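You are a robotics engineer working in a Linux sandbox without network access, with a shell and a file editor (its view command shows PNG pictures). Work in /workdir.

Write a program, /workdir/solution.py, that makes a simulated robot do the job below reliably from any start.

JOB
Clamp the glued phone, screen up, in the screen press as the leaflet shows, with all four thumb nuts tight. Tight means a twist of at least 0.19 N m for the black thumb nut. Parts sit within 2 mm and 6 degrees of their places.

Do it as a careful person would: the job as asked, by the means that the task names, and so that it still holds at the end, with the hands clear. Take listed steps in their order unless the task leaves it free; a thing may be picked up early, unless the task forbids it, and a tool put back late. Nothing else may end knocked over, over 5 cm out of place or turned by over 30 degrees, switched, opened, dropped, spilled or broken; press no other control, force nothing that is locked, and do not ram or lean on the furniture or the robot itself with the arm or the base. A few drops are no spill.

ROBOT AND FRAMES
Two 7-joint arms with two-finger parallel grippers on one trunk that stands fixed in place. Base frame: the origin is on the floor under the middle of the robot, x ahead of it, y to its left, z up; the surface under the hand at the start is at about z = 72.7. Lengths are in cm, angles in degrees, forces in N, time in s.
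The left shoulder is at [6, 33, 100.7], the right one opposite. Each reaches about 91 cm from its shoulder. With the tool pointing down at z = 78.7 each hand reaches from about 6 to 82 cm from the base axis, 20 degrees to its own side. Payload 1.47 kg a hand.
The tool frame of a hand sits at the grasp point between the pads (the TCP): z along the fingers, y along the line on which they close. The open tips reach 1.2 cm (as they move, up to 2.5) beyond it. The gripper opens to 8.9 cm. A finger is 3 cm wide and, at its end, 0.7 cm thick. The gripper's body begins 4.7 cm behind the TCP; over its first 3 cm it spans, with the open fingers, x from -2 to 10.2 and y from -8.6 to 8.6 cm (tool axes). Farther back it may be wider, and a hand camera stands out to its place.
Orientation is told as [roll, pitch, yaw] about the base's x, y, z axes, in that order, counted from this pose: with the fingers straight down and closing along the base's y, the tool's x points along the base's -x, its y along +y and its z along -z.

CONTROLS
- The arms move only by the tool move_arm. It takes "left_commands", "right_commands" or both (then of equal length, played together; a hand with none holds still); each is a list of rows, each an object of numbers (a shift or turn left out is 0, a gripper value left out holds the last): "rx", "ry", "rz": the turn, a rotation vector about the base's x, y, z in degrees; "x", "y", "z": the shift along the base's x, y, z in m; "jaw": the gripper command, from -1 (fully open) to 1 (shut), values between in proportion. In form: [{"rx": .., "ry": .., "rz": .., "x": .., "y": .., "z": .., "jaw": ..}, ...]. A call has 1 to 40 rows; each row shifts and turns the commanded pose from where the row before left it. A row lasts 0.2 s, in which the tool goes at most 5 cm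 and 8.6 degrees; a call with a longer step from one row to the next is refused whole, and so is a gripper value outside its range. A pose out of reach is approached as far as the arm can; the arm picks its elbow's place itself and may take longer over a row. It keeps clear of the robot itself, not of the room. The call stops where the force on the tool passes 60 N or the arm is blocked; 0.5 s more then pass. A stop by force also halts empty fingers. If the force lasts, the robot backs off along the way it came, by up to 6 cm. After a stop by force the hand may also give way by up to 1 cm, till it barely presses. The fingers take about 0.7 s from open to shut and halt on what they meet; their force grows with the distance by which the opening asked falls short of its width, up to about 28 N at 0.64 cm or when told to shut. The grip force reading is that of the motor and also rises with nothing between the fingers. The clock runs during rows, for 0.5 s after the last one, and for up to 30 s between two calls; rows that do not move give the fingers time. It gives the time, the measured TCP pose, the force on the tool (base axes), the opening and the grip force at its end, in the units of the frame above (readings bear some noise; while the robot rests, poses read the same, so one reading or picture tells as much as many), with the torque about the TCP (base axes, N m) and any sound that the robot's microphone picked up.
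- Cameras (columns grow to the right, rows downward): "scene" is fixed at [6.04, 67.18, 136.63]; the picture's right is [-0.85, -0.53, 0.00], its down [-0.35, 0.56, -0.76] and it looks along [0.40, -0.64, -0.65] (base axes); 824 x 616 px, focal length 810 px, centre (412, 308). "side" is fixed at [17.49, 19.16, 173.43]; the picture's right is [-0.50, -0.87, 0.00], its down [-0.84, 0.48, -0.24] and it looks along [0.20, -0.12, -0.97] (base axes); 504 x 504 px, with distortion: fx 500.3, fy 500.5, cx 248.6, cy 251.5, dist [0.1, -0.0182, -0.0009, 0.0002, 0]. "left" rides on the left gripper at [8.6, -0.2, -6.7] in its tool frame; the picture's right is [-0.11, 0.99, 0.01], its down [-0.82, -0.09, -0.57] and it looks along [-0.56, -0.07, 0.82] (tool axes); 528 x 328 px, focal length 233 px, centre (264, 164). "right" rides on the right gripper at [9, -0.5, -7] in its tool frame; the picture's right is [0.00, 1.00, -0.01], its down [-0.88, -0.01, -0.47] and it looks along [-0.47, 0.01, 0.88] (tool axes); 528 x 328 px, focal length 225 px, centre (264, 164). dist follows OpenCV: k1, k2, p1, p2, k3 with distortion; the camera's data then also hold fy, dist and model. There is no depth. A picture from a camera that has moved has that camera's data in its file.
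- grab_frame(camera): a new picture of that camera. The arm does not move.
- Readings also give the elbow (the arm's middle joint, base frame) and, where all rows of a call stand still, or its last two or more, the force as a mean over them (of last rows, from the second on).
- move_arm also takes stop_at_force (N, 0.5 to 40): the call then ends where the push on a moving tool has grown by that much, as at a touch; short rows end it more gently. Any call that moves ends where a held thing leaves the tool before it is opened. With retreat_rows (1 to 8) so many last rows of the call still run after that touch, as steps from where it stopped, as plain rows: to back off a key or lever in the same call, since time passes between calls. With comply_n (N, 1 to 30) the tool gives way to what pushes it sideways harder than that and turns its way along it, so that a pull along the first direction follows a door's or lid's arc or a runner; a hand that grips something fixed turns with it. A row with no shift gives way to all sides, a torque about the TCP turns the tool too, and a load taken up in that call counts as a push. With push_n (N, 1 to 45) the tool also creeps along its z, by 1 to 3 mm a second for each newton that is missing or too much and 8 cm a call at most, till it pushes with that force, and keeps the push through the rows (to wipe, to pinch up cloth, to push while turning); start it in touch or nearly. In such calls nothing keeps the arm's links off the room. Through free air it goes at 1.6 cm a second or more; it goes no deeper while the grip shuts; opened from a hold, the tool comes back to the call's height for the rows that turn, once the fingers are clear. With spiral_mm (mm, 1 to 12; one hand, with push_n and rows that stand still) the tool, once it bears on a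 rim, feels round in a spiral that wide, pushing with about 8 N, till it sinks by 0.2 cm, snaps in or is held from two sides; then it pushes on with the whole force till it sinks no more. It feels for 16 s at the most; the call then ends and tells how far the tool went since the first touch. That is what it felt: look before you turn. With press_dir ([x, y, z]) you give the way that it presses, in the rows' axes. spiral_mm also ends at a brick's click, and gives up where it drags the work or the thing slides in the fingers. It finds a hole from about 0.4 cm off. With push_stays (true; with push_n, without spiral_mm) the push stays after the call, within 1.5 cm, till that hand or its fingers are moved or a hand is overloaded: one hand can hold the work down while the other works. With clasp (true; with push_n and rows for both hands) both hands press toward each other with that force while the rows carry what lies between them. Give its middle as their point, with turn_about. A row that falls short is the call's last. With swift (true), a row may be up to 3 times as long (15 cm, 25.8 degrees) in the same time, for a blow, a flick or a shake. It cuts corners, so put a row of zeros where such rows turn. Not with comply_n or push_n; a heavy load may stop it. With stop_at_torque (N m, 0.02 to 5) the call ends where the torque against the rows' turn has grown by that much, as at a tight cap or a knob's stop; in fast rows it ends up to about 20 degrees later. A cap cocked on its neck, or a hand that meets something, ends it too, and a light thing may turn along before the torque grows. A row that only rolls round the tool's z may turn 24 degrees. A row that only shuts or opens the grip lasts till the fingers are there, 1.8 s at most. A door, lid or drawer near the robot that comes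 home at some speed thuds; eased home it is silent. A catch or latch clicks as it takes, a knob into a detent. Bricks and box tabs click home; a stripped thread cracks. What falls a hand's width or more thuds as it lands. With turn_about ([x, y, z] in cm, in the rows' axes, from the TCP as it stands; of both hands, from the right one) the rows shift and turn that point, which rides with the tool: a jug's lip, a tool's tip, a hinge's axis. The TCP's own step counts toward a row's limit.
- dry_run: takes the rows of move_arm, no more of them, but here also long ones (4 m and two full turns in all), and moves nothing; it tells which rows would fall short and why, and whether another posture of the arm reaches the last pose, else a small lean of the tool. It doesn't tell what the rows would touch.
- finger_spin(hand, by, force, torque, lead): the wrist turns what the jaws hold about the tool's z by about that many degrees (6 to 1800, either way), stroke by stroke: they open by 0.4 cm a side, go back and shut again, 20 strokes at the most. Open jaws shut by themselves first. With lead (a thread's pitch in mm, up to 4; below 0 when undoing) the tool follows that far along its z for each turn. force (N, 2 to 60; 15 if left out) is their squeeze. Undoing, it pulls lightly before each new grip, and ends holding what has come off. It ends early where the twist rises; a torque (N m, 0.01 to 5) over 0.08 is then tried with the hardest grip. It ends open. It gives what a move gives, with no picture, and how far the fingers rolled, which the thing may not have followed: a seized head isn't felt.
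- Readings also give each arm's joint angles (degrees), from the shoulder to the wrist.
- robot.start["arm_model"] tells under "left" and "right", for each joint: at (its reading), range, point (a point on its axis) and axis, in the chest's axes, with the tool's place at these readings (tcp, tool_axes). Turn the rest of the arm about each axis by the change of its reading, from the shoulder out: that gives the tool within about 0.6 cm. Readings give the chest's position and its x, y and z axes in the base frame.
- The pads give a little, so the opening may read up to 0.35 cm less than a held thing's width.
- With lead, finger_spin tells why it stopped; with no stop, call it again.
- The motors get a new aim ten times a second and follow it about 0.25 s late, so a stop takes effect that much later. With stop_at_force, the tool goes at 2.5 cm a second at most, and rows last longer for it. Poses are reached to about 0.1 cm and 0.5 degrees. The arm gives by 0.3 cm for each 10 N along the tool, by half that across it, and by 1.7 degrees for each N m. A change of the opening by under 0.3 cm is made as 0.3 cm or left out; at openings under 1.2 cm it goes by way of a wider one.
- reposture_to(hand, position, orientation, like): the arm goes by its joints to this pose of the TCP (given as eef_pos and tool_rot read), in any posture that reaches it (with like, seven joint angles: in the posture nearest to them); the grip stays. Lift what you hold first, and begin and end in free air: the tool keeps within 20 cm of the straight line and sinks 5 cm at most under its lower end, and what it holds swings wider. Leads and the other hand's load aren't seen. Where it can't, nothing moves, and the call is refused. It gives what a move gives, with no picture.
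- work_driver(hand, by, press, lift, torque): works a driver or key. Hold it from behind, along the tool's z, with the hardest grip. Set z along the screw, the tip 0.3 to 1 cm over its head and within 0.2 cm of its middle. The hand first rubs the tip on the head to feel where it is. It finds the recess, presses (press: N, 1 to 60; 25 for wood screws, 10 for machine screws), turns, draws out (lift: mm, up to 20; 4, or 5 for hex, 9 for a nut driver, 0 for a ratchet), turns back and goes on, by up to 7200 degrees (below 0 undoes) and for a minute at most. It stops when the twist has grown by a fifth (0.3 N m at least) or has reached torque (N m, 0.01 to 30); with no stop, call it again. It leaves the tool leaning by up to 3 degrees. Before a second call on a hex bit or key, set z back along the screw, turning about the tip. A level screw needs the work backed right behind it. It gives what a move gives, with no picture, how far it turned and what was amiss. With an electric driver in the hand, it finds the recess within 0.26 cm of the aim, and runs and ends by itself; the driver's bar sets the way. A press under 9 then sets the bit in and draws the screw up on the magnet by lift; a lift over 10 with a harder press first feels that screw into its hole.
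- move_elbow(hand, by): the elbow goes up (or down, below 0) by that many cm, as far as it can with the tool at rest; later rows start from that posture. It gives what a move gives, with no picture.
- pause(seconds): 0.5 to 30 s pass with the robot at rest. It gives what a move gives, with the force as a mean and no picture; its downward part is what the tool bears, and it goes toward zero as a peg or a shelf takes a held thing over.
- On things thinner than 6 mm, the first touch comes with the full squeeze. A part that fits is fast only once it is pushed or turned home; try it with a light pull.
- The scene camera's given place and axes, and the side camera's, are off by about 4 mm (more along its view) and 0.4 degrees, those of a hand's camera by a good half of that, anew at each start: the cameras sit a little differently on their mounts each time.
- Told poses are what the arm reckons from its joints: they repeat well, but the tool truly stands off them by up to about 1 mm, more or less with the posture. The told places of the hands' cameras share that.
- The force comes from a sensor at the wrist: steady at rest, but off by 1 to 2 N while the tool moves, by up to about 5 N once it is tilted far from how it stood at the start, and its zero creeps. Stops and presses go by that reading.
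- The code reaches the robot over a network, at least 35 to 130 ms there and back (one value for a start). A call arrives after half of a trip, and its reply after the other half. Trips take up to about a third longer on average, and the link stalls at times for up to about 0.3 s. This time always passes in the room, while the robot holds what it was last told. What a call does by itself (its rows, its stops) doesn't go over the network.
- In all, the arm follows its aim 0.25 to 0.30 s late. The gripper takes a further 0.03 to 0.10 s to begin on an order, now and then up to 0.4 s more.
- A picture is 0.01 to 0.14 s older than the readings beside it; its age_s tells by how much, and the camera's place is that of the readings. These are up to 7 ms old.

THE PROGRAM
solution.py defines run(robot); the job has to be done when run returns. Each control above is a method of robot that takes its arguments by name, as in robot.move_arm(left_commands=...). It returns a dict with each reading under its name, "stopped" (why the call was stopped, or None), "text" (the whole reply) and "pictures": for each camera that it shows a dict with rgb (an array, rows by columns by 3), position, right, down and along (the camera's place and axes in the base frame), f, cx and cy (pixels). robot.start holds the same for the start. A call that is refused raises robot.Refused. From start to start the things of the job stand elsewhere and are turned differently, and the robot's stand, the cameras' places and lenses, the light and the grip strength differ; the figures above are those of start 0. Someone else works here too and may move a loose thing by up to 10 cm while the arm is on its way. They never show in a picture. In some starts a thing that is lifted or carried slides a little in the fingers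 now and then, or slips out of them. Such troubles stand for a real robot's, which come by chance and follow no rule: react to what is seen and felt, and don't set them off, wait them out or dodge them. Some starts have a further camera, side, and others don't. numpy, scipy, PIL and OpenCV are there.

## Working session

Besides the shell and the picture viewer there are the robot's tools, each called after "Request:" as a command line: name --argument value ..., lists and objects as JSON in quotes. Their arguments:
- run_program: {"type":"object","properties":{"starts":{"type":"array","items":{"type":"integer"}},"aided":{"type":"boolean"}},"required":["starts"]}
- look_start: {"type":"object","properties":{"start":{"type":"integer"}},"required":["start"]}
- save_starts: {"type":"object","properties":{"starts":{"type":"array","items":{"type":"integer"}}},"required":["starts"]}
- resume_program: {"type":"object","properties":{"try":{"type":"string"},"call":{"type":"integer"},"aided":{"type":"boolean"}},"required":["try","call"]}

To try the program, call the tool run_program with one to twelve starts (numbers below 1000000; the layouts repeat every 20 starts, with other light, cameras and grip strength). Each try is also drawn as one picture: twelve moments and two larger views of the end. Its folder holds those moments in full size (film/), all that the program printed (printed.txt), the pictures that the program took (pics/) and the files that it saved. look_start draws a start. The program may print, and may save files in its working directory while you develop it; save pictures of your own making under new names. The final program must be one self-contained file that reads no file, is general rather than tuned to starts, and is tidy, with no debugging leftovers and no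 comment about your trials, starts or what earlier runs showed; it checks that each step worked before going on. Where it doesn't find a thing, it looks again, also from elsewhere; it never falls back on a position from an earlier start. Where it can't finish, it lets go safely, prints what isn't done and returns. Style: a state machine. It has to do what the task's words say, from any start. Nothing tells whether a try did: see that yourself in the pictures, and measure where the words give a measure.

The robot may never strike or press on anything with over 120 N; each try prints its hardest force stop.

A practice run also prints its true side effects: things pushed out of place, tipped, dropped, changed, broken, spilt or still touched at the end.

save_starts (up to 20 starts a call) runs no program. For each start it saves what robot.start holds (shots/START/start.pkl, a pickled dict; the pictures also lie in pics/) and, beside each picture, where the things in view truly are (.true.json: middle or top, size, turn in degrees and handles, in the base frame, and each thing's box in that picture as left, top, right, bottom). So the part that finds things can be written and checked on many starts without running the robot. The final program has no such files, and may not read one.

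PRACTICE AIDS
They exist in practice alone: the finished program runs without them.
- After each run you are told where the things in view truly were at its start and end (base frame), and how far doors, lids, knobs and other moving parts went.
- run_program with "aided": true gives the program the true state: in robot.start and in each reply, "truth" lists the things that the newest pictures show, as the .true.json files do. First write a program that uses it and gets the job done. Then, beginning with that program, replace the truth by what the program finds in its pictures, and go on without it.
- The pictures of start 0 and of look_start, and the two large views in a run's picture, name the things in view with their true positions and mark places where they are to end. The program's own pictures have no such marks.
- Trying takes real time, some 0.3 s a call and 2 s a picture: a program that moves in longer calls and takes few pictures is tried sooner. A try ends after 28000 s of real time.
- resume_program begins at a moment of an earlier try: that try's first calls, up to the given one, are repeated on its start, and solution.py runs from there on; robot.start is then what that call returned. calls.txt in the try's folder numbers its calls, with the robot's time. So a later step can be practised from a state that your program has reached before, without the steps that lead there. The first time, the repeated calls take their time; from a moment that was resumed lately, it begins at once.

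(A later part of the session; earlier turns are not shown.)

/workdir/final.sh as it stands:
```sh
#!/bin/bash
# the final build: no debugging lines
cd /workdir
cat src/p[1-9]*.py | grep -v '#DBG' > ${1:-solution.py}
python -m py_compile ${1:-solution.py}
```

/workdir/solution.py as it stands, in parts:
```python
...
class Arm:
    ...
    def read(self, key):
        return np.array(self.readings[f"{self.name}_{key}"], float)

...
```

```bash
cd /workdir; for s in 228 229; do echo == $s; grep "PART\|drag\|NOW\|SETB\|stop" runs/054_start$s/log.txt | awk '/PART/{p=1} p' | sed 's/  */ /g' | cut -c1-130; done
```

```text
== 228
[69] PART dowel [ 33.1 -51.83 74. ] [ 0.25 0.97 -0. ]
[75] stop: stopped in row 21 (right hand): the force on the tool changed by as much as was asked; the commanded pose now lies on t
[75] drag force [-0.1 0.5 -0.2]
[77] stop: stopped in row 8 (right hand): the force on the tool changed by as much as was asked; the commanded pose now lies on th
[77] drag force [-0.5 0.4 0. ] [-0. -0.02 -0.06]
[97] NOW [-0.04 0.01 0. ] [ 0.29 0.96 -0. ]
[97] PART sleeve [33.79 5.86 74.55] [0. 0. 1.]
[101] stop: stopped in row 19 (left hand): the force on the tool changed by as much as was asked; the commanded pose now lies on t
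[101] drag force [ 0. 0. -0.1]
[103] drag force [0.4 0.5 3.3] [-3.57 -3.56 -0.05]
[124] NOW [-3.13 -3.61 0. ] [0. 0. 1.]
[124] PART nut [ 38.01 -53.94 74.34] [0. 0. 1.]
[128] stop: stopped in row 21 (right hand): the force on the tool changed by as much as was asked; the commanded pose now lies on 
[128] drag force [0.1 0.3 1. ]
[130] drag force [-0.2 0.3 -0.7] [ 3.55 -3.65 -1.23]
[150] NOW [ 0.67 -0.75 0. ] [0. 0. 1.]
== 229
[68] PART sleeve [61.06 22.06 72.93] [ 0.99 0.16 -0. ]
[72] stop: stopped in row 22 (left hand): the force on the tool changed by as much as was asked; the commanded pose now lies on th
[72] drag force [-0.2 -0.1 0.5]
[74] drag force [-3. 0.4 5.4] [ 4.82 0.81 -1.62]
[94] NOW [-0.02 -0.07 0. ] [ 0.98 0.21 -0. ]
[94] PART sleeve [32.96 1.47 73.02] [0. 0. 1.]
[98] stop: stopped in row 20 (right hand): the force on the tool changed by as much as was asked; the commanded pose now lies on t
[98] drag force [-0.2 0.1 0.8]
[100] drag force [-0.5 -0.9 3.5] [-3.55 3.68 -1.85]
[120] NOW [ 0.03 -0.08 0. ] [0. 0. 1.]
[120] PART nut [ 42.73 -41.61 72.81] [0. 0. 1.]
[126] stop: stopped in row 20 (right hand): the force on the tool changed by as much as was asked; the commanded pose now lies on 
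[126] drag force [-0.1 0.1 0.3]
[128] drag force [-0.8 -0.3 3.5] [ 3.64 -3.63 -0.05]
[148] NOW [ 2.45 -2.32 0. ] [0. 0. 1.]
```

```bash
cd /workdir; mv src src_drag; cp -r src_bak10 src; grep -n "(-10, 30)\|0.82, 0.9\|def twist(" src/*.py | cut -c1-120; ./final.sh && python unused.py solution.py | grep -v "unused method Job"; wc -l solution.py; grep -n "log(\|DBG\|open(\|pickle\|time\.\|trial\|start [0-9]" solution.py; grep -n -B1 -A3 "def run(robot" solution.py; python - <<'EOF'
import re
s=open('/workdir/solution.py').read()
print([s[:m.start()].count('\n') for m in re.finditer(r'\n{4,}',s)], [s[:m.start()].count('\n') for m in re.finditer(r'[^\n]\n\n?# -{64}',s)])
EOF
```

```text
src/p6_plan.py:11:             sleeve=[(lying, 0.82, 0.9)], nut=[(lying, 1.95, 0), (overturned, 1.0, 0.33)])
src/p7_job.py:123:        for x, y in ((-7, 6), (-10, 30), (8, 26), (8, 4)):
src/p7_job.py:305:    def twist(self, tool):
2184 solution.py
459:    r, g, b = np.moveaxis(np.log((colours + 8) / (grey + 8)).astype(np.float32), -1, 0)
558:    trials = np.random.default_rng(0).normal(size=(700, 7))
559:    trials[0], breadth = 0, 1.2
561:        changes = trials * breadth
2182-
2183:def run(robot):
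2184-    Job(robot).run()
[] [17]
```

Request:
run_program --starts '[240,241,242,244,246,248,251,252,254,255,257,258]'

```text
start 240: the program ran to its end; ended at 2411 s after 1313 calls; force stops 0; side effects: none; picture: runs/055_start240/film.png
truly, at the start (base frame, cm): brass dowel middle [40.8, 18.8, 74.8], turned 30.0 degrees; brass dowel middle [33.8, -16.8, 74.8], turned -158.0 degrees; blue mould middle [52.1, 14.2, 74.7], turned -86.0 degrees; glued phone middle [51.9, 22.0, 74.7], turned 90.0 degrees; foam pad middle [51.0, 30.6, 74.6], turned -90.0 degrees; clear pressure plate middle [54.8, -14.7, 75.7], turned 90.0 degrees; red stop sleeve middle [31.2, 4.5, 73.7], turned 5.0 degrees; white washer middle [41.9, -9.9, 74.5], turned 89.0 degrees; red stop sleeve middle [35.5, 20.7, 74.4], turned -158.0 degrees; white washer middle [41.9, -15.8, 74.5], turned 88.0 degrees; red stop sleeve middle [34.5, 37.0, 73.7], turned -9.0 degrees; white washer middle [41.8, -21.9, 74.5], turned -89.0 degrees; red stop sleeve middle [33.8, 28.3, 74.4], turned -11.0 degrees; white washer middle [41.8, -27.9, 74.5], turned -99.0 degrees; black thumb nut middle [33.8, -11.4, 74.2], turned -125.0 degrees; black thumb nut middle [46.8, -27.5, 74.2], turned 166.0 degrees
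truly, at the end (base frame, cm): brass dowel middle [42.8, 0.6, 75.3], turned 45.0 degrees; brass dowel middle [56.8, 0.5, 75.3], turned -135.0 degrees; blue mould middle [49.7, 0.6, 75.2], turned -90.0 degrees; glued phone middle [49.7, 0.6, 75.7], turned -90.0 degrees; foam pad middle [49.7, 0.5, 76.4], turned -90.0 degrees; clear pressure plate middle [49.9, 0.6, 78.2], turned 90.0 degrees; red stop sleeve middle [44.2, -4.1, 75.8], turned -35.0 degrees; white washer middle [44.2, -4.0, 77.7], turned 44.0 degrees; red stop sleeve middle [55.4, -4.2, 75.8], turned 98.0 degrees; white washer middle [55.4, 5.2, 77.7], turned 160.0 degrees; red stop sleeve middle [55.5, 5.2, 75.8], turned -113.0 degrees; white washer middle [55.4, -4.1, 77.7], turned 3.0 degrees; red stop sleeve middle [44.3, 5.2, 75.8], turned -85.0 degrees; white washer middle [44.3, 5.2, 77.7], turned 37.0 degrees; black thumb nut middle [44.2, -4.1, 78.6], turned 146.0 degrees; black thumb nut middle [55.4, -4.1, 78.6], turned 99.0 degrees
insert: stopped in row 6 (left hand): the held thing left the tool; the commanded pose is now the measured o
choose: no mould is to be seen
choose: no mould is within reach
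inspect: stopped in row 6 (left hand): the held thing left the tool; the commanded pose is now the measured o
insert: the phone did not go down
choose: no plate is to be seen
insert: stopped in row 3 (right hand): the force on the tool changed by as much as was asked; the commanded 
choose: no nut is to be seen
The phone is clamped.

start 241: the program ran to its end; ended at 1906 s after 994 calls; force stops 0; side effects: none; picture: runs/055_start241/film.png
truly, at the start (base frame, cm): brass dowel middle [52.6, -2.2, 75.9], turned 177.0 degrees; brass dowel middle [81.5, -1.7, 75.9], turned 37.0 degrees; blue mould middle [71.9, 8.3, 75.8], turned 93.0 degrees; glued phone middle [71.6, 17.1, 75.8], turned 82.0 degrees; foam pad middle [73.0, 25.0, 75.7], turned -95.0 degrees; clear pressure plate middle [71.8, -22.7, 76.9], turned -20.0 degrees; red stop sleeve middle [52.3, 17.2, 74.7], turned 146.0 degrees; white washer middle [60.7, -15.5, 75.6], turned 76.0 degrees; red stop sleeve middle [53.3, 21.1, 74.7], turned 20.0 degrees; white washer middle [60.1, -21.7, 75.6], turned -103.0 degrees; red stop sleeve middle [62.9, 16.2, 75.5], turned 178.0 degrees; white washer middle [59.6, -27.8, 75.6], turned -82.0 degrees; red stop sleeve middle [56.5, 29.2, 75.5], turned 133.0 degrees; white washer middle [59.2, -34.0, 75.6], turned 71.0 degrees; black thumb nut middle [56.3, -41.0, 74.5], turned 91.0 degrees; black thumb nut middle [52.0, -13.6, 75.3], turned -36.0 degrees
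truly, at the end (base frame, cm): brass dowel middle [76.5, -6.3, 76.4], turned 52.0 degrees; blue mould middle [69.4, -5.6, 76.4], turned 85.0 degrees; glued phone middle [69.4, -5.7, 76.9], turned -95.0 degrees; foam pad middle [69.4, -5.7, 77.5], turned -95.0 degrees; clear pressure plate middle [69.5, -5.7, 79.4], turned -96.0 degrees; red stop sleeve middle [64.2, -0.4, 76.9], turned 70.0 degrees; white washer middle [64.2, -0.4, 78.9], turned 75.0 degrees; red stop sleeve middle [74.8, -10.9, 76.9], turned 50.0 degrees; white washer middle [63.4, -9.9, 78.9], turned -103.0 degrees; red stop sleeve middle [63.3, -9.9, 76.9], turned -154.0 degrees; white washer middle [74.7, -10.9, 78.9], turned -100.0 degrees; red stop sleeve middle [75.6, -1.5, 76.9], turned 132.0 degrees; white washer middle [75.6, -1.6, 78.9], turned 43.0 degrees; black thumb nut middle [75.6, -1.5, 79.8], turned -45.0 degrees; black thumb nut middle [74.7, -11.0, 79.8], turned -75.0 degrees; black thumb nut middle [63.3, -9.9, 79.8], turned 18.0 degrees
pick: the sleeve is not where it was seen
insert: the part has left the fingers
The phone is clamped.

start 242: the program ran to its end; ended at 1672 s after 916 calls; force stops 0; side effects: none; picture: runs/055_start242/film.png
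truly, at the start (base frame, cm): brass dowel middle [42.9, 41.3, 74.2], turned 165.0 degrees; brass dowel middle [31.1, 13.6, 75.0], turned 164.0 degrees; blue mould middle [48.1, 18.9, 74.8], turned 96.0 degrees; glued phone middle [48.7, 27.3, 74.8], turned 94.0 degrees; foam pad middle [48.8, 35.5, 74.7], turned -91.0 degrees; clear pressure plate middle [49.4, -11.3, 75.9], turned -13.0 degrees; red stop sleeve middle [28.9, 9.5, 73.8], turned 91.0 degrees; white washer middle [39.6, -4.6, 74.6], turned 90.0 degrees; red stop sleeve middle [36.3, 42.1, 73.8], turned 4.0 degrees; white washer middle [39.5, -10.6, 74.6], turned -77.0 degrees; red stop sleeve middle [60.7, 24.5, 73.8], turned -124.0 degrees; white washer middle [39.5, -16.6, 74.6], turned -91.0 degrees; red stop sleeve middle [29.8, 26.8, 73.8], turned -50.0 degrees; white washer middle [39.4, -22.5, 74.6], turned 98.0 degrees; black thumb nut middle [37.4, 16.8, 74.4], turned 61.0 degrees; black thumb nut middle [31.0, -26.2, 74.4], turned -178.0 degrees
truly, at the end (base frame, cm): brass dowel middle [40.6, 5.7, 75.4], turned 134.0 degrees; brass dowel middle [54.4, 5.5, 75.4], turned 134.0 degrees; blue mould middle [47.4, 5.7, 75.4], turned 89.0 degrees; glued phone middle [47.4, 5.7, 75.9], turned -91.0 degrees; foam pad middle [47.5, 5.6, 76.5], turned -91.0 degrees; clear pressure plate middle [47.6, 5.6, 78.3], turned -91.0 degrees; red stop sleeve middle [53.0, 0.9, 75.9], turned 46.0 degrees; white washer middle [53.0, 0.9, 77.8], turned 90.0 degrees; red stop sleeve middle [42.1, 10.3, 75.9], turned -102.0 degrees; white washer middle [42.0, 1.1, 77.8], turned -49.0 degrees; red stop sleeve middle [41.9, 1.1, 75.9], turned 105.0 degrees; white washer middle [53.2, 10.1, 77.8], turned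 -93.0 degrees; red stop sleeve middle [53.2, 10.1, 75.9], turned -124.0 degrees; white washer middle [42.0, 10.3, 77.8], turned 97.0 degrees; black thumb nut middle [42.0, 10.3, 78.7], turned -12.0 degrees; black thumb nut middle [53.1, 10.1, 78.7], turned -168.0 degrees
The phone is clamped.

start 244: the program ran to its end; ended at 1969 s after 968 calls; force stops 0; side effects: none; picture: runs/055_start244/film.png
truly, at the start (base frame, cm): brass dowel middle [49.6, 29.7, 74.4], turned -69.0 degrees; brass dowel middle [67.5, -29.1, 74.4], turned -76.0 degrees; blue mould middle [64.9, 12.8, 74.2], turned -87.0 degrees; glued phone middle [67.1, 21.8, 74.2], turned 110.0 degrees; foam pad middle [63.6, 31.3, 74.1], turned -83.0 degrees; clear pressure plate middle [72.5, -16.4, 75.3], turned 16.0 degrees; red stop sleeve middle [77.2, 12.2, 74.0], turned -143.0 degrees; white washer middle [60.1, -10.9, 74.0], turned 76.0 degrees; red stop sleeve middle [50.3, 1.0, 74.0], turned -168.0 degrees; white washer middle [60.8, -17.1, 74.0], turned -86.0 degrees; red stop sleeve middle [47.5, 5.0, 73.2], turned -125.0 degrees; white washer middle [61.6, -23.1, 74.0], turned -80.0 degrees; red stop sleeve middle [47.7, 12.9, 74.0], turned -60.0 degrees; white washer middle [62.4, -29.2, 74.0], turned 88.0 degrees; black thumb nut middle [51.1, -4.0, 73.8], turned 83.0 degrees; black thumb nut middle [54.4, -33.4, 73.8], turned 86.0 degrees
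truly, at the end (base frame, cm): brass dowel middle [58.9, 0.4, 74.9], turned -42.0 degrees; brass dowel middle [73.1, 1.2, 74.9], turned -42.0 degrees; blue mould middle [66.1, 0.9, 74.8], turned -87.0 degrees; glued phone middle [66.1, 0.9, 75.3], turned -87.0 degrees; foam pad middle [66.1, 0.8, 76.0], turned -87.0 degrees; clear pressure plate middle [66.1, 0.9, 77.8], turned 93.0 degrees; red stop sleeve middle [71.5, 5.8, 75.4], turned 153.0 degrees; white washer middle [60.6, -4.2, 77.3], turned 59.0 degrees; red stop sleeve middle [60.6, -4.2, 75.4], turned 143.0 degrees; white washer middle [60.0, 5.2, 77.3], turned -107.0 degrees; red stop sleeve middle [72.0, -3.6, 75.4], turned 140.0 degrees; white washer middle [72.0, -3.6, 77.3], turned -132.0 degrees; red stop sleeve middle [60.1, 5.2, 75.4], turned -124.0 degrees; white washer middle [71.5, 5.8, 77.3], turned 40.0 degrees; black thumb nut middle [71.5, 5.9, 78.3], turned -20.0 degrees; black thumb nut middle [60.5, -4.3, 78.3], turned 3.0 degrees
The phone is clamped.

start 246: the program ran to its end; ended at 2230 s after 1166 calls; force stops 0; side effects: none; picture: runs/055_start246/film.png
truly, at the start (base frame, cm): brass dowel middle [42.3, 10.3, 75.2], turned 64.0 degrees; brass dowel middle [56.9, -35.7, 75.2], turned -67.0 degrees; blue mould middle [60.1, 3.3, 75.1], turned 89.0 degrees; glued phone middle [60.1, 12.5, 75.1], turned 88.0 degrees; foam pad middle [59.7, 20.3, 75.0], turned -92.0 degrees; clear pressure plate middle [60.5, -25.6, 76.2], turned 89.0 degrees; red stop sleeve middle [40.4, 20.2, 74.1], turned 15.0 degrees; white washer middle [49.4, -21.0, 74.9], turned 96.0 degrees; red stop sleeve middle [69.1, -13.3, 74.8], turned 52.0 degrees; white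 washer middle [49.2, -27.1, 74.9], turned -92.0 degrees; red stop sleeve middle [44.3, 0.7, 74.8], turned 166.0 degrees; white washer middle [49.1, -33.2, 74.9], turned -108.0 degrees; red stop sleeve middle [49.4, 24.3, 74.8], turned -115.0 degrees; white washer middle [48.9, -39.4, 74.9], turned 77.0 degrees; black thumb nut middle [40.8, -15.9, 74.6], turned 147.0 degrees; black thumb nut middle [41.3, -24.1, 74.6], turned 60.0 degrees
truly, at the end (base frame, cm): brass dowel middle [65.0, -10.6, 75.7], turned 43.0 degrees; brass dowel middle [50.7, -10.1, 75.7], turned -47.0 degrees; blue mould middle [57.9, -10.3, 75.7], turned 88.0 degrees; glued phone middle [57.9, -10.3, 76.2], turned -92.0 degrees; foam pad middle [57.8, -10.3, 76.9], turned -92.0 degrees; clear pressure plate middle [57.9, -10.4, 78.7], turned 87.0 degrees; red stop sleeve middle [63.8, -5.9, 76.2], turned -62.0 degrees; white washer middle [51.9, -14.9, 78.2], turned 67.0 degrees; red stop sleeve middle [63.5, -15.4, 76.2], turned 140.0 degrees; white washer middle [52.4, -5.4, 78.2], turned -107.0 degrees; red stop sleeve middle [52.0, -14.9, 76.2], turned -107.0 degrees; white washer middle [63.5, -15.4, 78.2], turned -94.0 degrees; red stop sleeve middle [52.3, -5.5, 76.2], turned 169.0 degrees; white washer middle [63.8, -6.0, 78.2], turned 31.0 degrees; black thumb nut middle [52.3, -5.5, 79.1], turned 175.0 degrees; black thumb nut middle [52.0, -15.0, 79.1], turned 139.0 degrees
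insert: the phone did not go down
insert: the phone did not go down
The phone is clamped.

start 248: the program ran to its end; ended at 1731 s after 916 calls; force stops 0; side effects: none; picture: runs/055_start248/film.png
truly, at the start (base frame, cm): brass dowel middle [37.1, 14.5, 75.7], turned 151.0 degrees; brass dowel middle [30.9, -51.4, 74.1], turned 174.0 degrees; blue mould middle [52.3, -6.2, 75.6], turned 69.0 degrees; glued phone middle [54.0, 1.8, 75.6], turned 74.0 degrees; foam pad middle [53.8, 10.8, 75.5], turned -95.0 degrees; clear pressure plate middle [53.6, -41.5, 76.4], turned 143.0 degrees; red stop sleeve middle [35.3, 18.6, 74.6], turned 69.0 degrees; white washer middle [41.9, -27.8, 75.4], turned 83.0 degrees; red stop sleeve middle [57.4, 17.1, 74.6], turned -140.0 degrees; white washer middle [41.3, -33.6, 75.4], turned 88.0 degrees; red stop sleeve middle [43.4, 7.3, 75.4], turned 73.0 degrees; white washer middle [40.9, -39.3, 75.4], turned -92.0 degrees; red stop sleeve middle [33.7, 5.9, 74.6], turned 123.0 degrees; white washer middle [40.4, -45.2, 75.4], turned 67.0 degrees; black thumb nut middle [36.4, -31.9, 75.3], turned 130.0 degrees; black thumb nut middle [29.1, -46.8, 74.4], turned 112.0 degrees
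truly, at the end (base frame, cm): brass dowel middle [43.9, -17.7, 76.2], turned 129.0 degrees; brass dowel middle [57.4, -19.1, 76.2], turned 54.0 degrees; blue mould middle [50.7, -18.4, 76.1], turned 84.0 degrees; glued phone middle [50.7, -18.4, 76.6], turned -96.0 degrees; foam pad middle [50.7, -18.4, 77.3], turned -96.0 degrees; clear pressure plate middle [50.7, -18.5, 79.0], turned 84.0 degrees; red stop sleeve middle [44.8, -22.4, 76.7], turned 106.0 degrees; white washer middle [55.6, -23.5, 78.5], turned 105.0 degrees; red stop sleeve middle [55.6, -23.5, 76.7], turned -141.0 degrees; white washer middle [44.8, -22.4, 78.5], turned 60.0 degrees; red stop sleeve middle [56.6, -14.5, 76.7], turned 177.0 degrees; white washer middle [45.7, -13.4, 78.5], turned -135.0 degrees; red stop sleeve middle [45.7, -13.4, 76.7], turned 151.0 degrees; white washer middle [56.5, -14.6, 78.5], turned 169.0 degrees; black thumb nut middle [56.5, -14.5, 79.4], turned 163.0 degrees; black thumb nut middle [45.7, -13.4, 79.4], turned -146.0 degrees
The phone is clamped.

start 251: the program ran to its end; ended at 1503 s after 786 calls; force stops 0; side effects: none; picture: runs/055_start251/film.png
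truly, at the start (base frame, cm): brass dowel middle [63.4, -0.5, 75.6], turned -69.0 degrees; brass dowel middle [32.8, -3.3, 74.8], turned -44.0 degrees; blue mould middle [52.5, 0.7, 75.4], turned 101.0 degrees; glued phone middle [54.0, 8.9, 75.4], turned -85.0 degrees; foam pad middle [54.9, 16.8, 75.3], turned -97.0 degrees; clear pressure plate middle [52.9, -29.3, 76.4], turned 72.0 degrees; red stop sleeve middle [38.9, -12.1, 75.2], turned -120.0 degrees; white washer middle [42.0, -20.7, 75.2], turned 90.0 degrees; red stop sleeve middle [42.4, -0.2, 75.2], turned -78.0 degrees; white washer middle [41.4, -26.4, 75.2], turned 66.0 degrees; red stop sleeve middle [32.0, -10.0, 74.5], turned 20.0 degrees; white washer middle [40.8, -32.1, 75.2], turned 65.0 degrees; red stop sleeve middle [46.6, 25.5, 74.5], turned 33.0 degrees; white washer middle [40.1, -37.8, 75.2], turned -95.0 degrees; black thumb nut middle [33.2, -37.7, 75.0], turned 128.0 degrees; black thumb nut middle [40.0, -46.9, 74.3], turned -157.0 degrees
truly, at the end (base frame, cm): brass dowel middle [57.4, -12.4, 76.0], turned -42.0 degrees; brass dowel middle [44.1, -10.8, 76.0], turned -46.0 degrees; blue mould middle [50.7, -11.5, 76.0], turned 83.0 degrees; glued phone middle [50.8, -11.5, 76.4], turned -97.0 degrees; foam pad middle [50.7, -11.6, 77.1], turned -97.0 degrees; clear pressure plate middle [50.8, -11.6, 78.8], turned 83.0 degrees; red stop sleeve middle [46.0, -6.6, 76.5], turned -39.0 degrees; white washer middle [46.0, -6.6, 78.3], turned 91.0 degrees; red stop sleeve middle [44.9, -15.4, 76.5], turned -3.0 degrees; white washer middle [45.0, -15.4, 78.3], turned 36.0 degrees; red stop sleeve middle [56.6, -7.9, 76.5], turned 61.0 degrees; white washer middle [55.6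, -16.7, 78.3], turned -21.0 degrees; red stop sleeve middle [55.6, -16.7, 76.5], turned -59.0 degrees; white washer middle [56.6, -7.9, 78.3], turned -140.0 degrees; black thumb nut middle [45.9, -6.6, 79.2], turned 52.0 degrees; black thumb nut middle [56.6, -7.8, 79.2], turned 160.0 degrees
pick: the sleeve is not where it was seen
The phone is clamped.

start 252: the program ran to its end; ended at 1781 s after 947 calls; force stops 0; side effects: none; picture: runs/055_start252/film.png
truly, at the start (base frame, cm): brass dowel middle [72.7, -2.2, 74.0], turned 8.0 degrees; brass dowel middle [52.9, -43.3, 74.0], turned 132.0 degrees; blue mould middle [59.1, 7.3, 74.6], turned 109.0 degrees; glued phone middle [56.3, 14.8, 74.6], turned 99.0 degrees; foam pad middle [55.2, 22.6, 74.5], turned -79.0 degrees; clear pressure plate middle [70.9, -24.9, 75.5], turned -156.0 degrees; red stop sleeve middle [36.8, 14.6, 73.7], turned 151.0 degrees; white washer middle [54.6, -17.1, 74.4], turned 117.0 degrees; red stop sleeve middle [38.8, 4.8, 73.7], turned -44.0 degrees; white washer middle [55.6, -22.7, 74.4], turned -98.0 degrees; red stop sleeve middle [42.4, 27.1, 73.7], turned -106.0 degrees; white washer middle [56.7, -28.3, 74.4], turned 110.0 degrees; red stop sleeve middle [48.4, 4.0, 74.4], turned -153.0 degrees; white washer middle [57.8, -34.0, 74.4], turned 115.0 degrees; black thumb nut middle [54.3, -38.1, 74.2], turned -163.0 degrees; black thumb nut middle [45.9, -7.5, 74.2], turned 56.0 degrees
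truly, at the end (base frame, cm): brass dowel middle [66.4, -4.5, 75.2], turned -17.0 degrees; brass dowel middle [53.3, -7.1, 75.2], turned -124.0 degrees; blue mould middle [59.8, -5.7, 75.2], turned 101.0 degrees; glued phone middle [59.7, -5.7, 75.6], turned -79.0 degrees; foam pad middle [59.9, -5.8, 76.3], turned -79.0 degrees; clear pressure plate middle [59.9, -5.7, 78.0], turned -79.0 degrees; red stop sleeve middle [66.0, -9.1, 75.7], turned -163.0 degrees; white washer middle [66.1, -9.1, 77.5], turned 147.0 degrees; red stop sleeve middle [53.7, -2.6, 75.7], turned -102.0 degrees; white washer middle [53.8, -2.5, 77.5], turned -143.0 degrees; red stop sleeve middle [64.3, -0.4, 75.7], turned 179.0 degrees; red stop sleeve middle [55.5, -11.2, 75.7], turned 171.0 degrees; black thumb nut middle [64.2, -0.4, 78.4], turned 61.0 degrees; black thumb nut middle [66.0, -9.1, 78.4], turned -172.0 degrees; black thumb nut middle [53.7, -2.5, 78.4], turned 90.0 degrees; black thumb nut middle [55.5, -11.2, 78.4], turned -23.0 degrees
pick: the sleeve is not where it was seen
The phone is clamped.

start 254: the program ran to its end; ended at 2078 s after 1154 calls; force stops 0; side effects: none; picture: runs/055_start254/film.png
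truly, at the start (base frame, cm): brass dowel middle [53.9, 25.7, 75.5], turned -17.0 degrees; brass dowel middle [52.0, 12.7, 75.5], turned -84.0 degrees; blue mould middle [68.0, 12.1, 75.4], turned 76.0 degrees; glued phone middle [72.0, 20.4, 75.4], turned -96.0 degrees; foam pad middle [71.9, 28.6, 75.3], turned -104.0 degrees; clear pressure plate middle [62.9, -19.7, 76.4], turned 55.0 degrees; red stop sleeve middle [47.3, 10.6, 74.4], turned -38.0 degrees; white washer middle [54.4, -7.6, 75.2], turned -108.0 degrees; red stop sleeve middle [60.8, 20.8, 75.2], turned 167.0 degrees; white washer middle [53.1, -13.3, 75.2], turned -89.0 degrees; red stop sleeve middle [56.9, 14.0, 75.2], turned 71.0 degrees; white washer middle [51.7, -18.9, 75.2], turned 57.0 degrees; red stop sleeve middle [57.7, 27.7, 75.2], turned -66.0 degrees; white washer middle [50.4, -24.6, 75.2], turned -108.0 degrees; black thumb nut middle [49.2, -10.5, 75.0], turned 46.0 degrees; black thumb nut middle [47.4, 4.7, 74.3], turned 137.0 degrees
truly, at the end (base frame, cm): brass dowel middle [70.8, -1.0, 76.0], turned 32.0 degrees; brass dowel middle [57.6, 2.0, 76.0], turned -58.0 degrees; blue mould middle [64.3, 0.6, 76.0], turned 77.0 degrees; glued phone middle [64.3, 0.6, 76.4], turned -103.0 degrees; foam pad middle [64.3, 0.5, 77.1], turned -103.0 degrees; clear pressure plate middle [64.2, 0.4, 78.8], turned 77.0 degrees; red stop sleeve middle [57.9, -2.7, 76.5], turned -114.0 degrees; white washer middle [57.9, -2.7, 78.3], turned -122.0 degrees; red stop sleeve middle [59.9, 6.1, 76.5], turned 78.0 degrees; white washer middle [70.4, 3.7, 78.3], turned -23.0 degrees; red stop sleeve middle [70.5, 3.7, 76.5], turned -35.0 degrees; white washer middle [59.9, 6.0, 78.3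], turned 24.0 degrees; red stop sleeve middle [68.4, -5.2, 76.5], turned 160.0 degrees; white washer middle [68.5, -5.1, 78.3], turned -154.0 degrees; black thumb nut middle [59.9, 6.1, 79.2], turned -144.0 degrees; black thumb nut middle [70.4, 3.7, 79.2], turned -163.0 degrees
inspect: stopped in row 4 (left hand): the held thing left the tool; the commanded pose is now the measured o
pick: the sleeve is not where it was seen
The phone is clamped.

start 255: the program ran to its end; ended at 1492 s after 806 calls; force stops 0; side effects: none; picture: runs/055_start255/film.png
truly, at the start (base frame, cm): brass dowel middle [65.7, -5.3, 74.9], turned -115.0 degrees; brass dowel middle [39.2, -21.0, 74.9], turned -76.0 degrees; blue mould middle [58.2, 3.8, 74.8], turned -88.0 degrees; glued phone middle [59.2, 13.8, 74.8], turned -81.0 degrees; foam pad middle [59.3, 22.5, 74.7], turned -97.0 degrees; clear pressure plate middle [55.6, -33.3, 75.5], turned -131.0 degrees; red stop sleeve middle [68.1, 16.3, 74.5], turned -164.0 degrees; white washer middle [45.3, -17.0, 74.6], turned 88.0 degrees; red stop sleeve middle [40.6, -3.2, 74.5], turned 164.0 degrees; white washer middle [44.5, -23.0, 74.6], turned -92.0 degrees; red stop sleeve middle [44.7, 21.3, 74.5], turned 20.0 degrees; white washer middle [43.8, -29.0, 74.6], turned 83.0 degrees; red stop sleeve middle [49.8, 13.6, 74.5], turned -165.0 degrees; white washer middle [43.0, -35.0, 74.6], turned -104.0 degrees; black thumb nut middle [36.0, -26.7, 74.3], turned -99.0 degrees; black thumb nut middle [60.4, -20.0, 74.3], turned -104.0 degrees
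truly, at the end (base frame, cm): brass dowel middle [61.4, -8.3, 75.4], turned -141.0 degrees; brass dowel middle [47.5, -6.5, 75.4], turned -52.0 degrees; blue mould middle [54.4, -7.4, 75.3], turned -97.0 degrees; glued phone middle [54.3, -7.4, 75.8], turned -97.0 degrees; foam pad middle [54.4, -7.4, 76.5], turned -98.0 degrees; clear pressure plate middle [54.5, -7.4, 78.3], turned -97.0 degrees; red stop sleeve middle [48.3, -11.3, 75.9], turned 93.0 degrees; white washer middle [49.5, -2.1, 77.8], turned 90.0 degrees; red stop sleeve middle [60.8, -3.5, 75.9], turned 87.0 degrees; white washer middle [60.8, -3.4, 77.8], turned -92.0 degrees; red stop sleeve middle [59.6, -12.8, 75.9], turned -29.0 degrees; white washer middle [59.6, -12.8, 77.8], turned 49.0 degrees; red stop sleeve middle [49.5, -2.1, 75.9], turned 120.0 degrees; white washer middle [48.4, -11.4, 77.8], turned -134.0 degrees; black thumb nut middle [48.3, -11.4, 78.7], turned 91.0 degrees; black thumb nut middle [60.7, -3.5, 78.7], turned 47.0 degrees
The phone is clamped.

start 257: the program ran to its end; ended at 1639 s after 854 calls; force stops 0; side effects: none; picture: runs/055_start257/film.png
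truly, at the start (base frame, cm): brass dowel middle [37.8, -19.6, 75.5], turned 146.0 degrees; brass dowel middle [50.4, 18.5, 75.5], turned 29.0 degrees; blue mould middle [59.4, 10.2, 75.4], turned 87.0 degrees; glued phone middle [59.2, 18.1, 75.4], turned -97.0 degrees; foam pad middle [59.9, 28.4, 75.3], turned -96.0 degrees; clear pressure plate middle [58.7, -17.7, 76.5], turned 83.0 degrees; red stop sleeve middle [41.7, 1.4, 75.1], turned 6.0 degrees; white washer middle [46.5, -12.2, 75.2], turned -78.0 degrees; red stop sleeve middle [39.3, 4.6, 75.1], turned -108.0 degrees; white washer middle [45.8, -18.4, 75.2], turned -118.0 degrees; red stop sleeve middle [48.9, 12.5, 75.1], turned -146.0 degrees; white washer middle [45.1, -24.5, 75.2], turned -92.0 degrees; red stop sleeve middle [48.8, 24.0, 75.1], turned -109.0 degrees; white washer middle [44.5, -30.8, 75.2], turned 92.0 degrees; black thumb nut middle [39.5, 20.6, 74.3], turned -31.0 degrees; black thumb nut middle [41.9, -34.3, 74.9], turned 141.0 degrees
truly, at the end (base frame, cm): brass dowel middle [62.8, -3.1, 76.0], turned 140.0 degrees; brass dowel middle [48.5, -1.5, 76.0], turned 29.0 degrees; blue mould middle [55.6, -2.3, 76.0], turned 84.0 degrees; glued phone middle [55.6, -2.3, 76.5], turned -96.0 degrees; foam pad middle [55.7, -2.3, 77.2], turned -96.0 degrees; clear pressure plate middle [55.6, -2.2, 79.0], turned 84.0 degrees; red stop sleeve middle [49.4, -6.5, 76.5], turned -56.0 degrees; white washer middle [50.5, 3.1, 78.5], turned -61.0 degrees; red stop sleeve middle [61.9, 1.9, 76.5], turned -167.0 degrees; white washer middle [61.9, 1.9, 78.5], turned -88.0 degrees; red stop sleeve middle [50.4, 3.1, 76.5], turned 139.0 degrees; white washer middle [49.4, -6.3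, 78.5], turned -136.0 degrees; red stop sleeve middle [60.9, -7.6, 76.5], turned 154.0 degrees; white washer middle [60.9, -7.6, 78.5], turned 34.0 degrees; black thumb nut middle [49.4, -6.4, 79.4], turned -15.0 degrees; black thumb nut middle [61.9, 1.9, 79.4], turned -145.0 degrees
The phone is clamped.

start 258: the program ran to its end; ended at 1271 s after 610 calls; force stops 0; side effects: none; picture: runs/055_start258/film.png
truly, at the start (base frame, cm): brass dowel middle [54.6, -22.8, 75.9], turned -17.0 degrees; brass dowel middle [36.1, 1.1, 75.9], turned -136.0 degrees; blue mould middle [48.9, 5.6, 75.7], turned 66.0 degrees; glued phone middle [51.5, 13.2, 75.7], turned -108.0 degrees; foam pad middle [52.5, 23.2, 75.6], turned -97.0 degrees; clear pressure plate middle [48.7, -37.8, 76.3], turned 148.0 degrees; red stop sleeve middle [55.5, -17.3, 75.5], turned -37.0 degrees; white washer middle [38.4, -17.3, 75.5], turned 96.0 degrees; red stop sleeve middle [30.8, 8.4, 74.7], turned 19.0 degrees; white washer middle [37.7, -23.4, 75.5], turned -113.0 degrees; red stop sleeve middle [59.9, 0.9, 75.5], turned 150.0 degrees; white washer middle [37.0, -29.5, 75.5], turned 106.0 degrees; red stop sleeve middle [41.7, 29.6, 74.7], turned -67.0 degrees; white washer middle [36.3, -35.7, 75.5], turned 78.0 degrees; black thumb nut middle [30.6, -26.7, 75.3], turned -87.0 degrees; black thumb nut middle [36.7, -40.4, 75.3], turned 3.0 degrees
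truly, at the end (base frame, cm): brass dowel middle [54.9, -8.4, 76.4], turned 41.0 degrees; brass dowel middle [35.0, -10.4, 74.9], turned -175.0 degrees; blue mould middle [47.7, -7.6, 76.3], turned 83.0 degrees; glued phone middle [47.8, -7.6, 76.8], turned -97.0 degrees; foam pad middle [50.9, 5.1, 75.4], turned -97.0 degrees; clear pressure plate middle [48.7, -37.8, 76.3], turned 148.0 degrees; red stop sleeve middle [55.5, -17.3, 75.5], turned -37.0 degrees; white washer middle [38.4, -17.3, 75.5], turned 96.0 degrees; red stop sleeve middle [30.8, 8.4, 74.7], turned 19.0 degrees; white washer middle [37.7, -23.4, 75.5], turned -113.0 degrees; red stop sleeve middle [59.9, 0.9, 75.5], turned 150.0 degrees; white washer middle [37.0, -29.5, 75.5], turned 106.0 degrees; red stop sleeve middle [41.7, 29.6, 74.7], turned -67.0 degrees; white washer middle [36.3, -35.7, 75.5], turned 78.0 degrees; black thumb nut middle [30.6, -26.7, 75.3], turned -87.0 degrees; black thumb nut middle [36.7, -40.4, 75.3], turned 3.0 degrees
insert: stopped in row 3 (left hand): the held thing left the tool; the commanded pose is now the measured o
insert: stopped in row 7 (right hand): the held thing left the tool; the commanded pose is now the measured 
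press_home: the pad is not home
insert: the pad is not seen in the fingers
choose: no pad is to be seen
choose: no pad is to be seen
choose: no pad is to be seen
press_home: the pad is not home
pick: the pad did not come up
insert: the pad is not seen in the fingers
Not done: 1 x pad to fit, 4 x sleeve to fit, 1 x plate to fit, 4 x washer to fit, 4 x nut to fit.
```

```bash
cd /workdir && ls && ls runs | tail -15 && ls runs/055_start258 && cat runs/055_start258/printed.txt && wc -l src/*.py
```

```text
__pycache__
ba.py
build.sh
crops.py
dbg.py
dev.py
e40.py
e41.py
e42.py
e43.py
e44.py
e45.py
e46.py
e47.py
e48.py
e49.py
e50.py
e51.py
e52.py
e53.py
e54.py
e55.py
e56.py
e57.py
e58.py
e59.py
e60.py
ed.py
final.sh
fing.py
fingfit.py
last.py
lg.sh
meas.py
montage.py
ortho.py
perr.py
pics
runs
rv.py
shots
sm.sh
solution.py
src
src_bak1
src_bak10
src_bak2
src_bak3
src_bak4
src_bak5
src_bak6
src_bak7
src_bak8
src_bak9
src_drag
start0
t1.py
t10.py
t11.py
t12.py
t13.py
t14.py
t15.py
t16.py
t17.py
t18.py
t19.py
t2.py
t20.py
t21.py
t22.py
t23.py
t24.py
t25.py
t26.py
t27.py
t28.py
t29.py
t3.py
t30.py
t31.py
t32.py
t33.py
t34.py
t35.py
t36.py
t37.py
t38.py
t39.py
t4.py
t40.py
t41.py
t42.py
t43.py
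t44.py
t45.py
t46.py
t47.py
t48.py
t49.py
t5.py
t50.py
t51.py
t52.py
t53.py
t54.py
t55.py
t56.py
t57.py
t58.py
t59.py
t6.py
t60.py
t61.py
t62.py
t63.py
t64.py
t65.py
t66.py
t67.py
t68.py
t69.py
t7.py
t70.py
t71.py
t72.py
t73.py
t74.py
t75.py
t76.py
t77.py
t78.py
t79.py
t8.py
t80.py
t81.py
t82.py
t83.py
t84.py
t9.py
tmp
unused.py
x1.py
x2.py
x3.py
x4.py
x5.py
x6.py
x7.py
x8.py
x_drag.py
x_fall.py
x_mould.py
x_near.py
x_pad.py
x_stand.py
x_stop.py
x_tmp.py
x_wash.py
xlib.py
053_start233
054_start228
054_start229
055_start240
055_start241
055_start242
055_start244
055_start246
055_start248
055_start251
055_start252
055_start254
055_start255
055_start257
055_start258
calls.txt
film
film.png
pics
printed.txt
solution.py
insert: stopped in row 3 (left hand): the held thing left the tool; the commanded pose is now the measured o
insert: stopped in row 7 (right hand): the held thing left the tool; the commanded pose is now the measured 
press_home: the pad is not home
insert: the pad is not seen in the fingers
choose: no pad is to be seen
choose: no pad is to be seen
choose: no pad is to be seen
press_home: the pad is not home
pick: the pad did not come up
insert: the pad is not seen in the fingers
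Not done: 1 x pad to fit, 4 x sleeve to fit, 1 x plate to fit, 4 x washer to fit, 4 x nut to fit.
   105 src/p1_geometry.py
   266 src/p2_models.py
   279 src/p3_vision.py
   372 src/p4_bench.py
   223 src/p5_arm.py
   260 src/p6_plan.py
   727 src/p7_job.py
  2232 total
```

```bash
cd /workdir && head -150 runs/055_start258/calls.txt | cut -c1-200; ls runs/055_start258/pics | head -100
```

```text
1 2.8 s move_arm
2 4.8 s move_arm
3 8.6 s reposture_to
4 12.0 s reposture_to
5 14.6 s move_arm
6 14.7 s grab_frame
7 16.5 s move_arm
8 16.6 s grab_frame
9 18.2 s move_arm
10 18.3 s grab_frame
11 19.9 s move_arm
12 19.9 s grab_frame
13 22.0 s move_arm
14 22.0 s grab_frame
15 24.9 s move_arm
16 25.8 s reposture_to
17 28.5 s move_arm
18 28.5 s grab_frame
19 30.4 s move_arm
20 30.4 s grab_frame
21 32.0 s move_arm
22 32.1 s grab_frame
23 33.7 s move_arm
24 33.8 s grab_frame
25 35.8 s move_arm
26 35.9 s grab_frame
27 38.7 s move_arm
28 39.6 s reposture_to
29 56.1 s move_arm
30 57.5 s move_arm
31 61.9 s move_arm
32 66.8 s move_arm
33 68.6 s move_arm
34 70.0 s move_arm
35 70.1 s grab_frame
36 71.7 s move_arm
37 72.5 s move_arm
38 72.6 s grab_frame
39 76.9 s move_arm
40 77.7 s reposture_to
41 81.3 s move_arm
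42 82.8 s move_arm
43 87.2 s move_arm
44 91.8 s move_arm
45 93.6 s move_arm
46 95.0 s move_arm
47 95.1 s grab_frame
48 96.7 s move_arm
49 97.5 s move_arm
50 97.6 s grab_frame
51 100.1 s move_arm
52 100.2 s grab_frame
53 103.0 s move_arm
54 103.0 s grab_frame
55 105.5 s move_arm
56 105.5 s grab_frame
57 108.2 s move_arm
58 108.2 s grab_frame
59 111.7 s move_arm
60 112.7 s reposture_to
61 116.7 s move_arm
62 116.8 s grab_frame
63 119.6 s move_arm
64 119.7 s grab_frame
65 122.1 s move_arm
66 122.2 s grab_frame
67 124.8 s move_arm
68 126.4 s move_elbow
69 126.4 s grab_frame
70 144.2 s dry_run
71 147.9 s move_arm
72 147.9 s grab_frame
73 151.6 s move_arm
74 151.7 s grab_frame
75 153.1 s move_arm
76 156.3 s move_arm
77 157.6 s move_arm
78 159.4 s move_arm
79 161.4 s move_arm
80 161.4 s grab_frame
81 163.2 s move_arm
82 166.8 s move_arm
83 166.9 s grab_frame
84 168.8 s move_arm
85 173.2 s move_arm
86 174.4 s move_arm
87 176.2 s move_arm
88 177.4 s move_arm
89 178.6 s move_arm
90 179.8 s move_arm
91 181.0 s move_arm
92 182.2 s move_arm
93 183.4 s move_arm
94 184.7 s move_arm
95 187.5 s move_arm
96 190.1 s move_arm
97 191.5 s move_arm
98 193.3 s move_arm
99 193.4 s grab_frame
100 195.8 s move_arm
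101 196.8 s move_arm
102 200.4 s move_arm
103 205.0 s move_arm
104 209.9 s move_arm
105 211.2 s reposture_to
106 211.3 s dry_run
107 214.9 s move_arm
108 214.9 s grab_frame
109 218.6 s move_arm
110 218.7 s grab_frame
111 220.1 s move_arm
112 223.1 s move_arm
113 224.1 s move_arm
114 225.9 s move_arm
115 228.8 s move_arm
116 228.8 s grab_frame
117 230.6 s move_arm
118 234.2 s move_arm
119 234.2 s grab_frame
120 236.2 s move_arm
121 240.3 s move_arm
122 241.5 s move_arm
123 243.3 s move_arm
124 245.9 s move_arm
125 248.5 s move_arm
126 250.1 s move_arm
127 251.9 s move_arm
128 252.0 s grab_frame
129 254.6 s move_arm
130 255.6 s move_arm
131 259.2 s move_arm
132 264.0 s move_arm
133 264.1 s dry_run
134 266.7 s move_arm
135 266.8 s grab_frame
136 270.9 s move_arm
137 271.0 s grab_frame
138 272.5 s move_arm
139 275.5 s move_arm
140 277.3 s move_arm
141 278.8 s move_arm
142 280.7 s move_arm
143 280.8 s dry_run
144 283.0 s move_arm
145 283.1 s grab_frame
146 285.0 s move_arm
147 285.1 s grab_frame
148 286.8 s move_arm
149 290.2 s move_arm
150 290.3 s grab_frame
000_left.json
000_left.png
000_right.json
000_right.png
000_scene.json
000_scene.png
000_side.json
000_side.png
008_left.json
008_left.png
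010_left.json
010_left.png
012_left.json
012_left.png
015_left.json
015_left.png
017_left.json
017_left.png
022_right.json
022_right.png
024_right.json
024_right.png
027_right.json
027_right.png
029_right.json
029_right.png
031_right.json
031_right.png
044_left.json
044_left.png
047_left.json
047_left.png
059_right.json
059_right.png
063_right.json
063_right.png
065_right.json
065_right.png
068_right.json
068_right.png
070_right.json
070_right.png
072_right.json
072_right.png
077_left.json
077_left.png
080_left.json
080_left.png
082_left.json
082_left.png
086_left.json
086_left.png
090_left.json
090_left.png
092_left.json
092_left.png
100_left.json
100_left.png
103_left.json
103_left.png
122_left.json
122_left.png
132_right.json
132_right.png
135_right.json
135_right.png
141_right.json
141_right.png
145_right.json
145_right.png
155_right.json
155_right.png
163_right.json
163_right.png
165_right.json
165_right.png
174_right.json
174_right.png
176_right.json
176_right.png
180_right.json
180_right.png
195_right.json
195_right.png
200_left.json
200_left.png
203_left.json
203_left.png
210_left.json
210_left.png
212_left.json
212_left.png
216_left.json
216_left.png
232_left.json
232_left.png
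234_left.json
234_left.png
236_left.json
236_left.png
```

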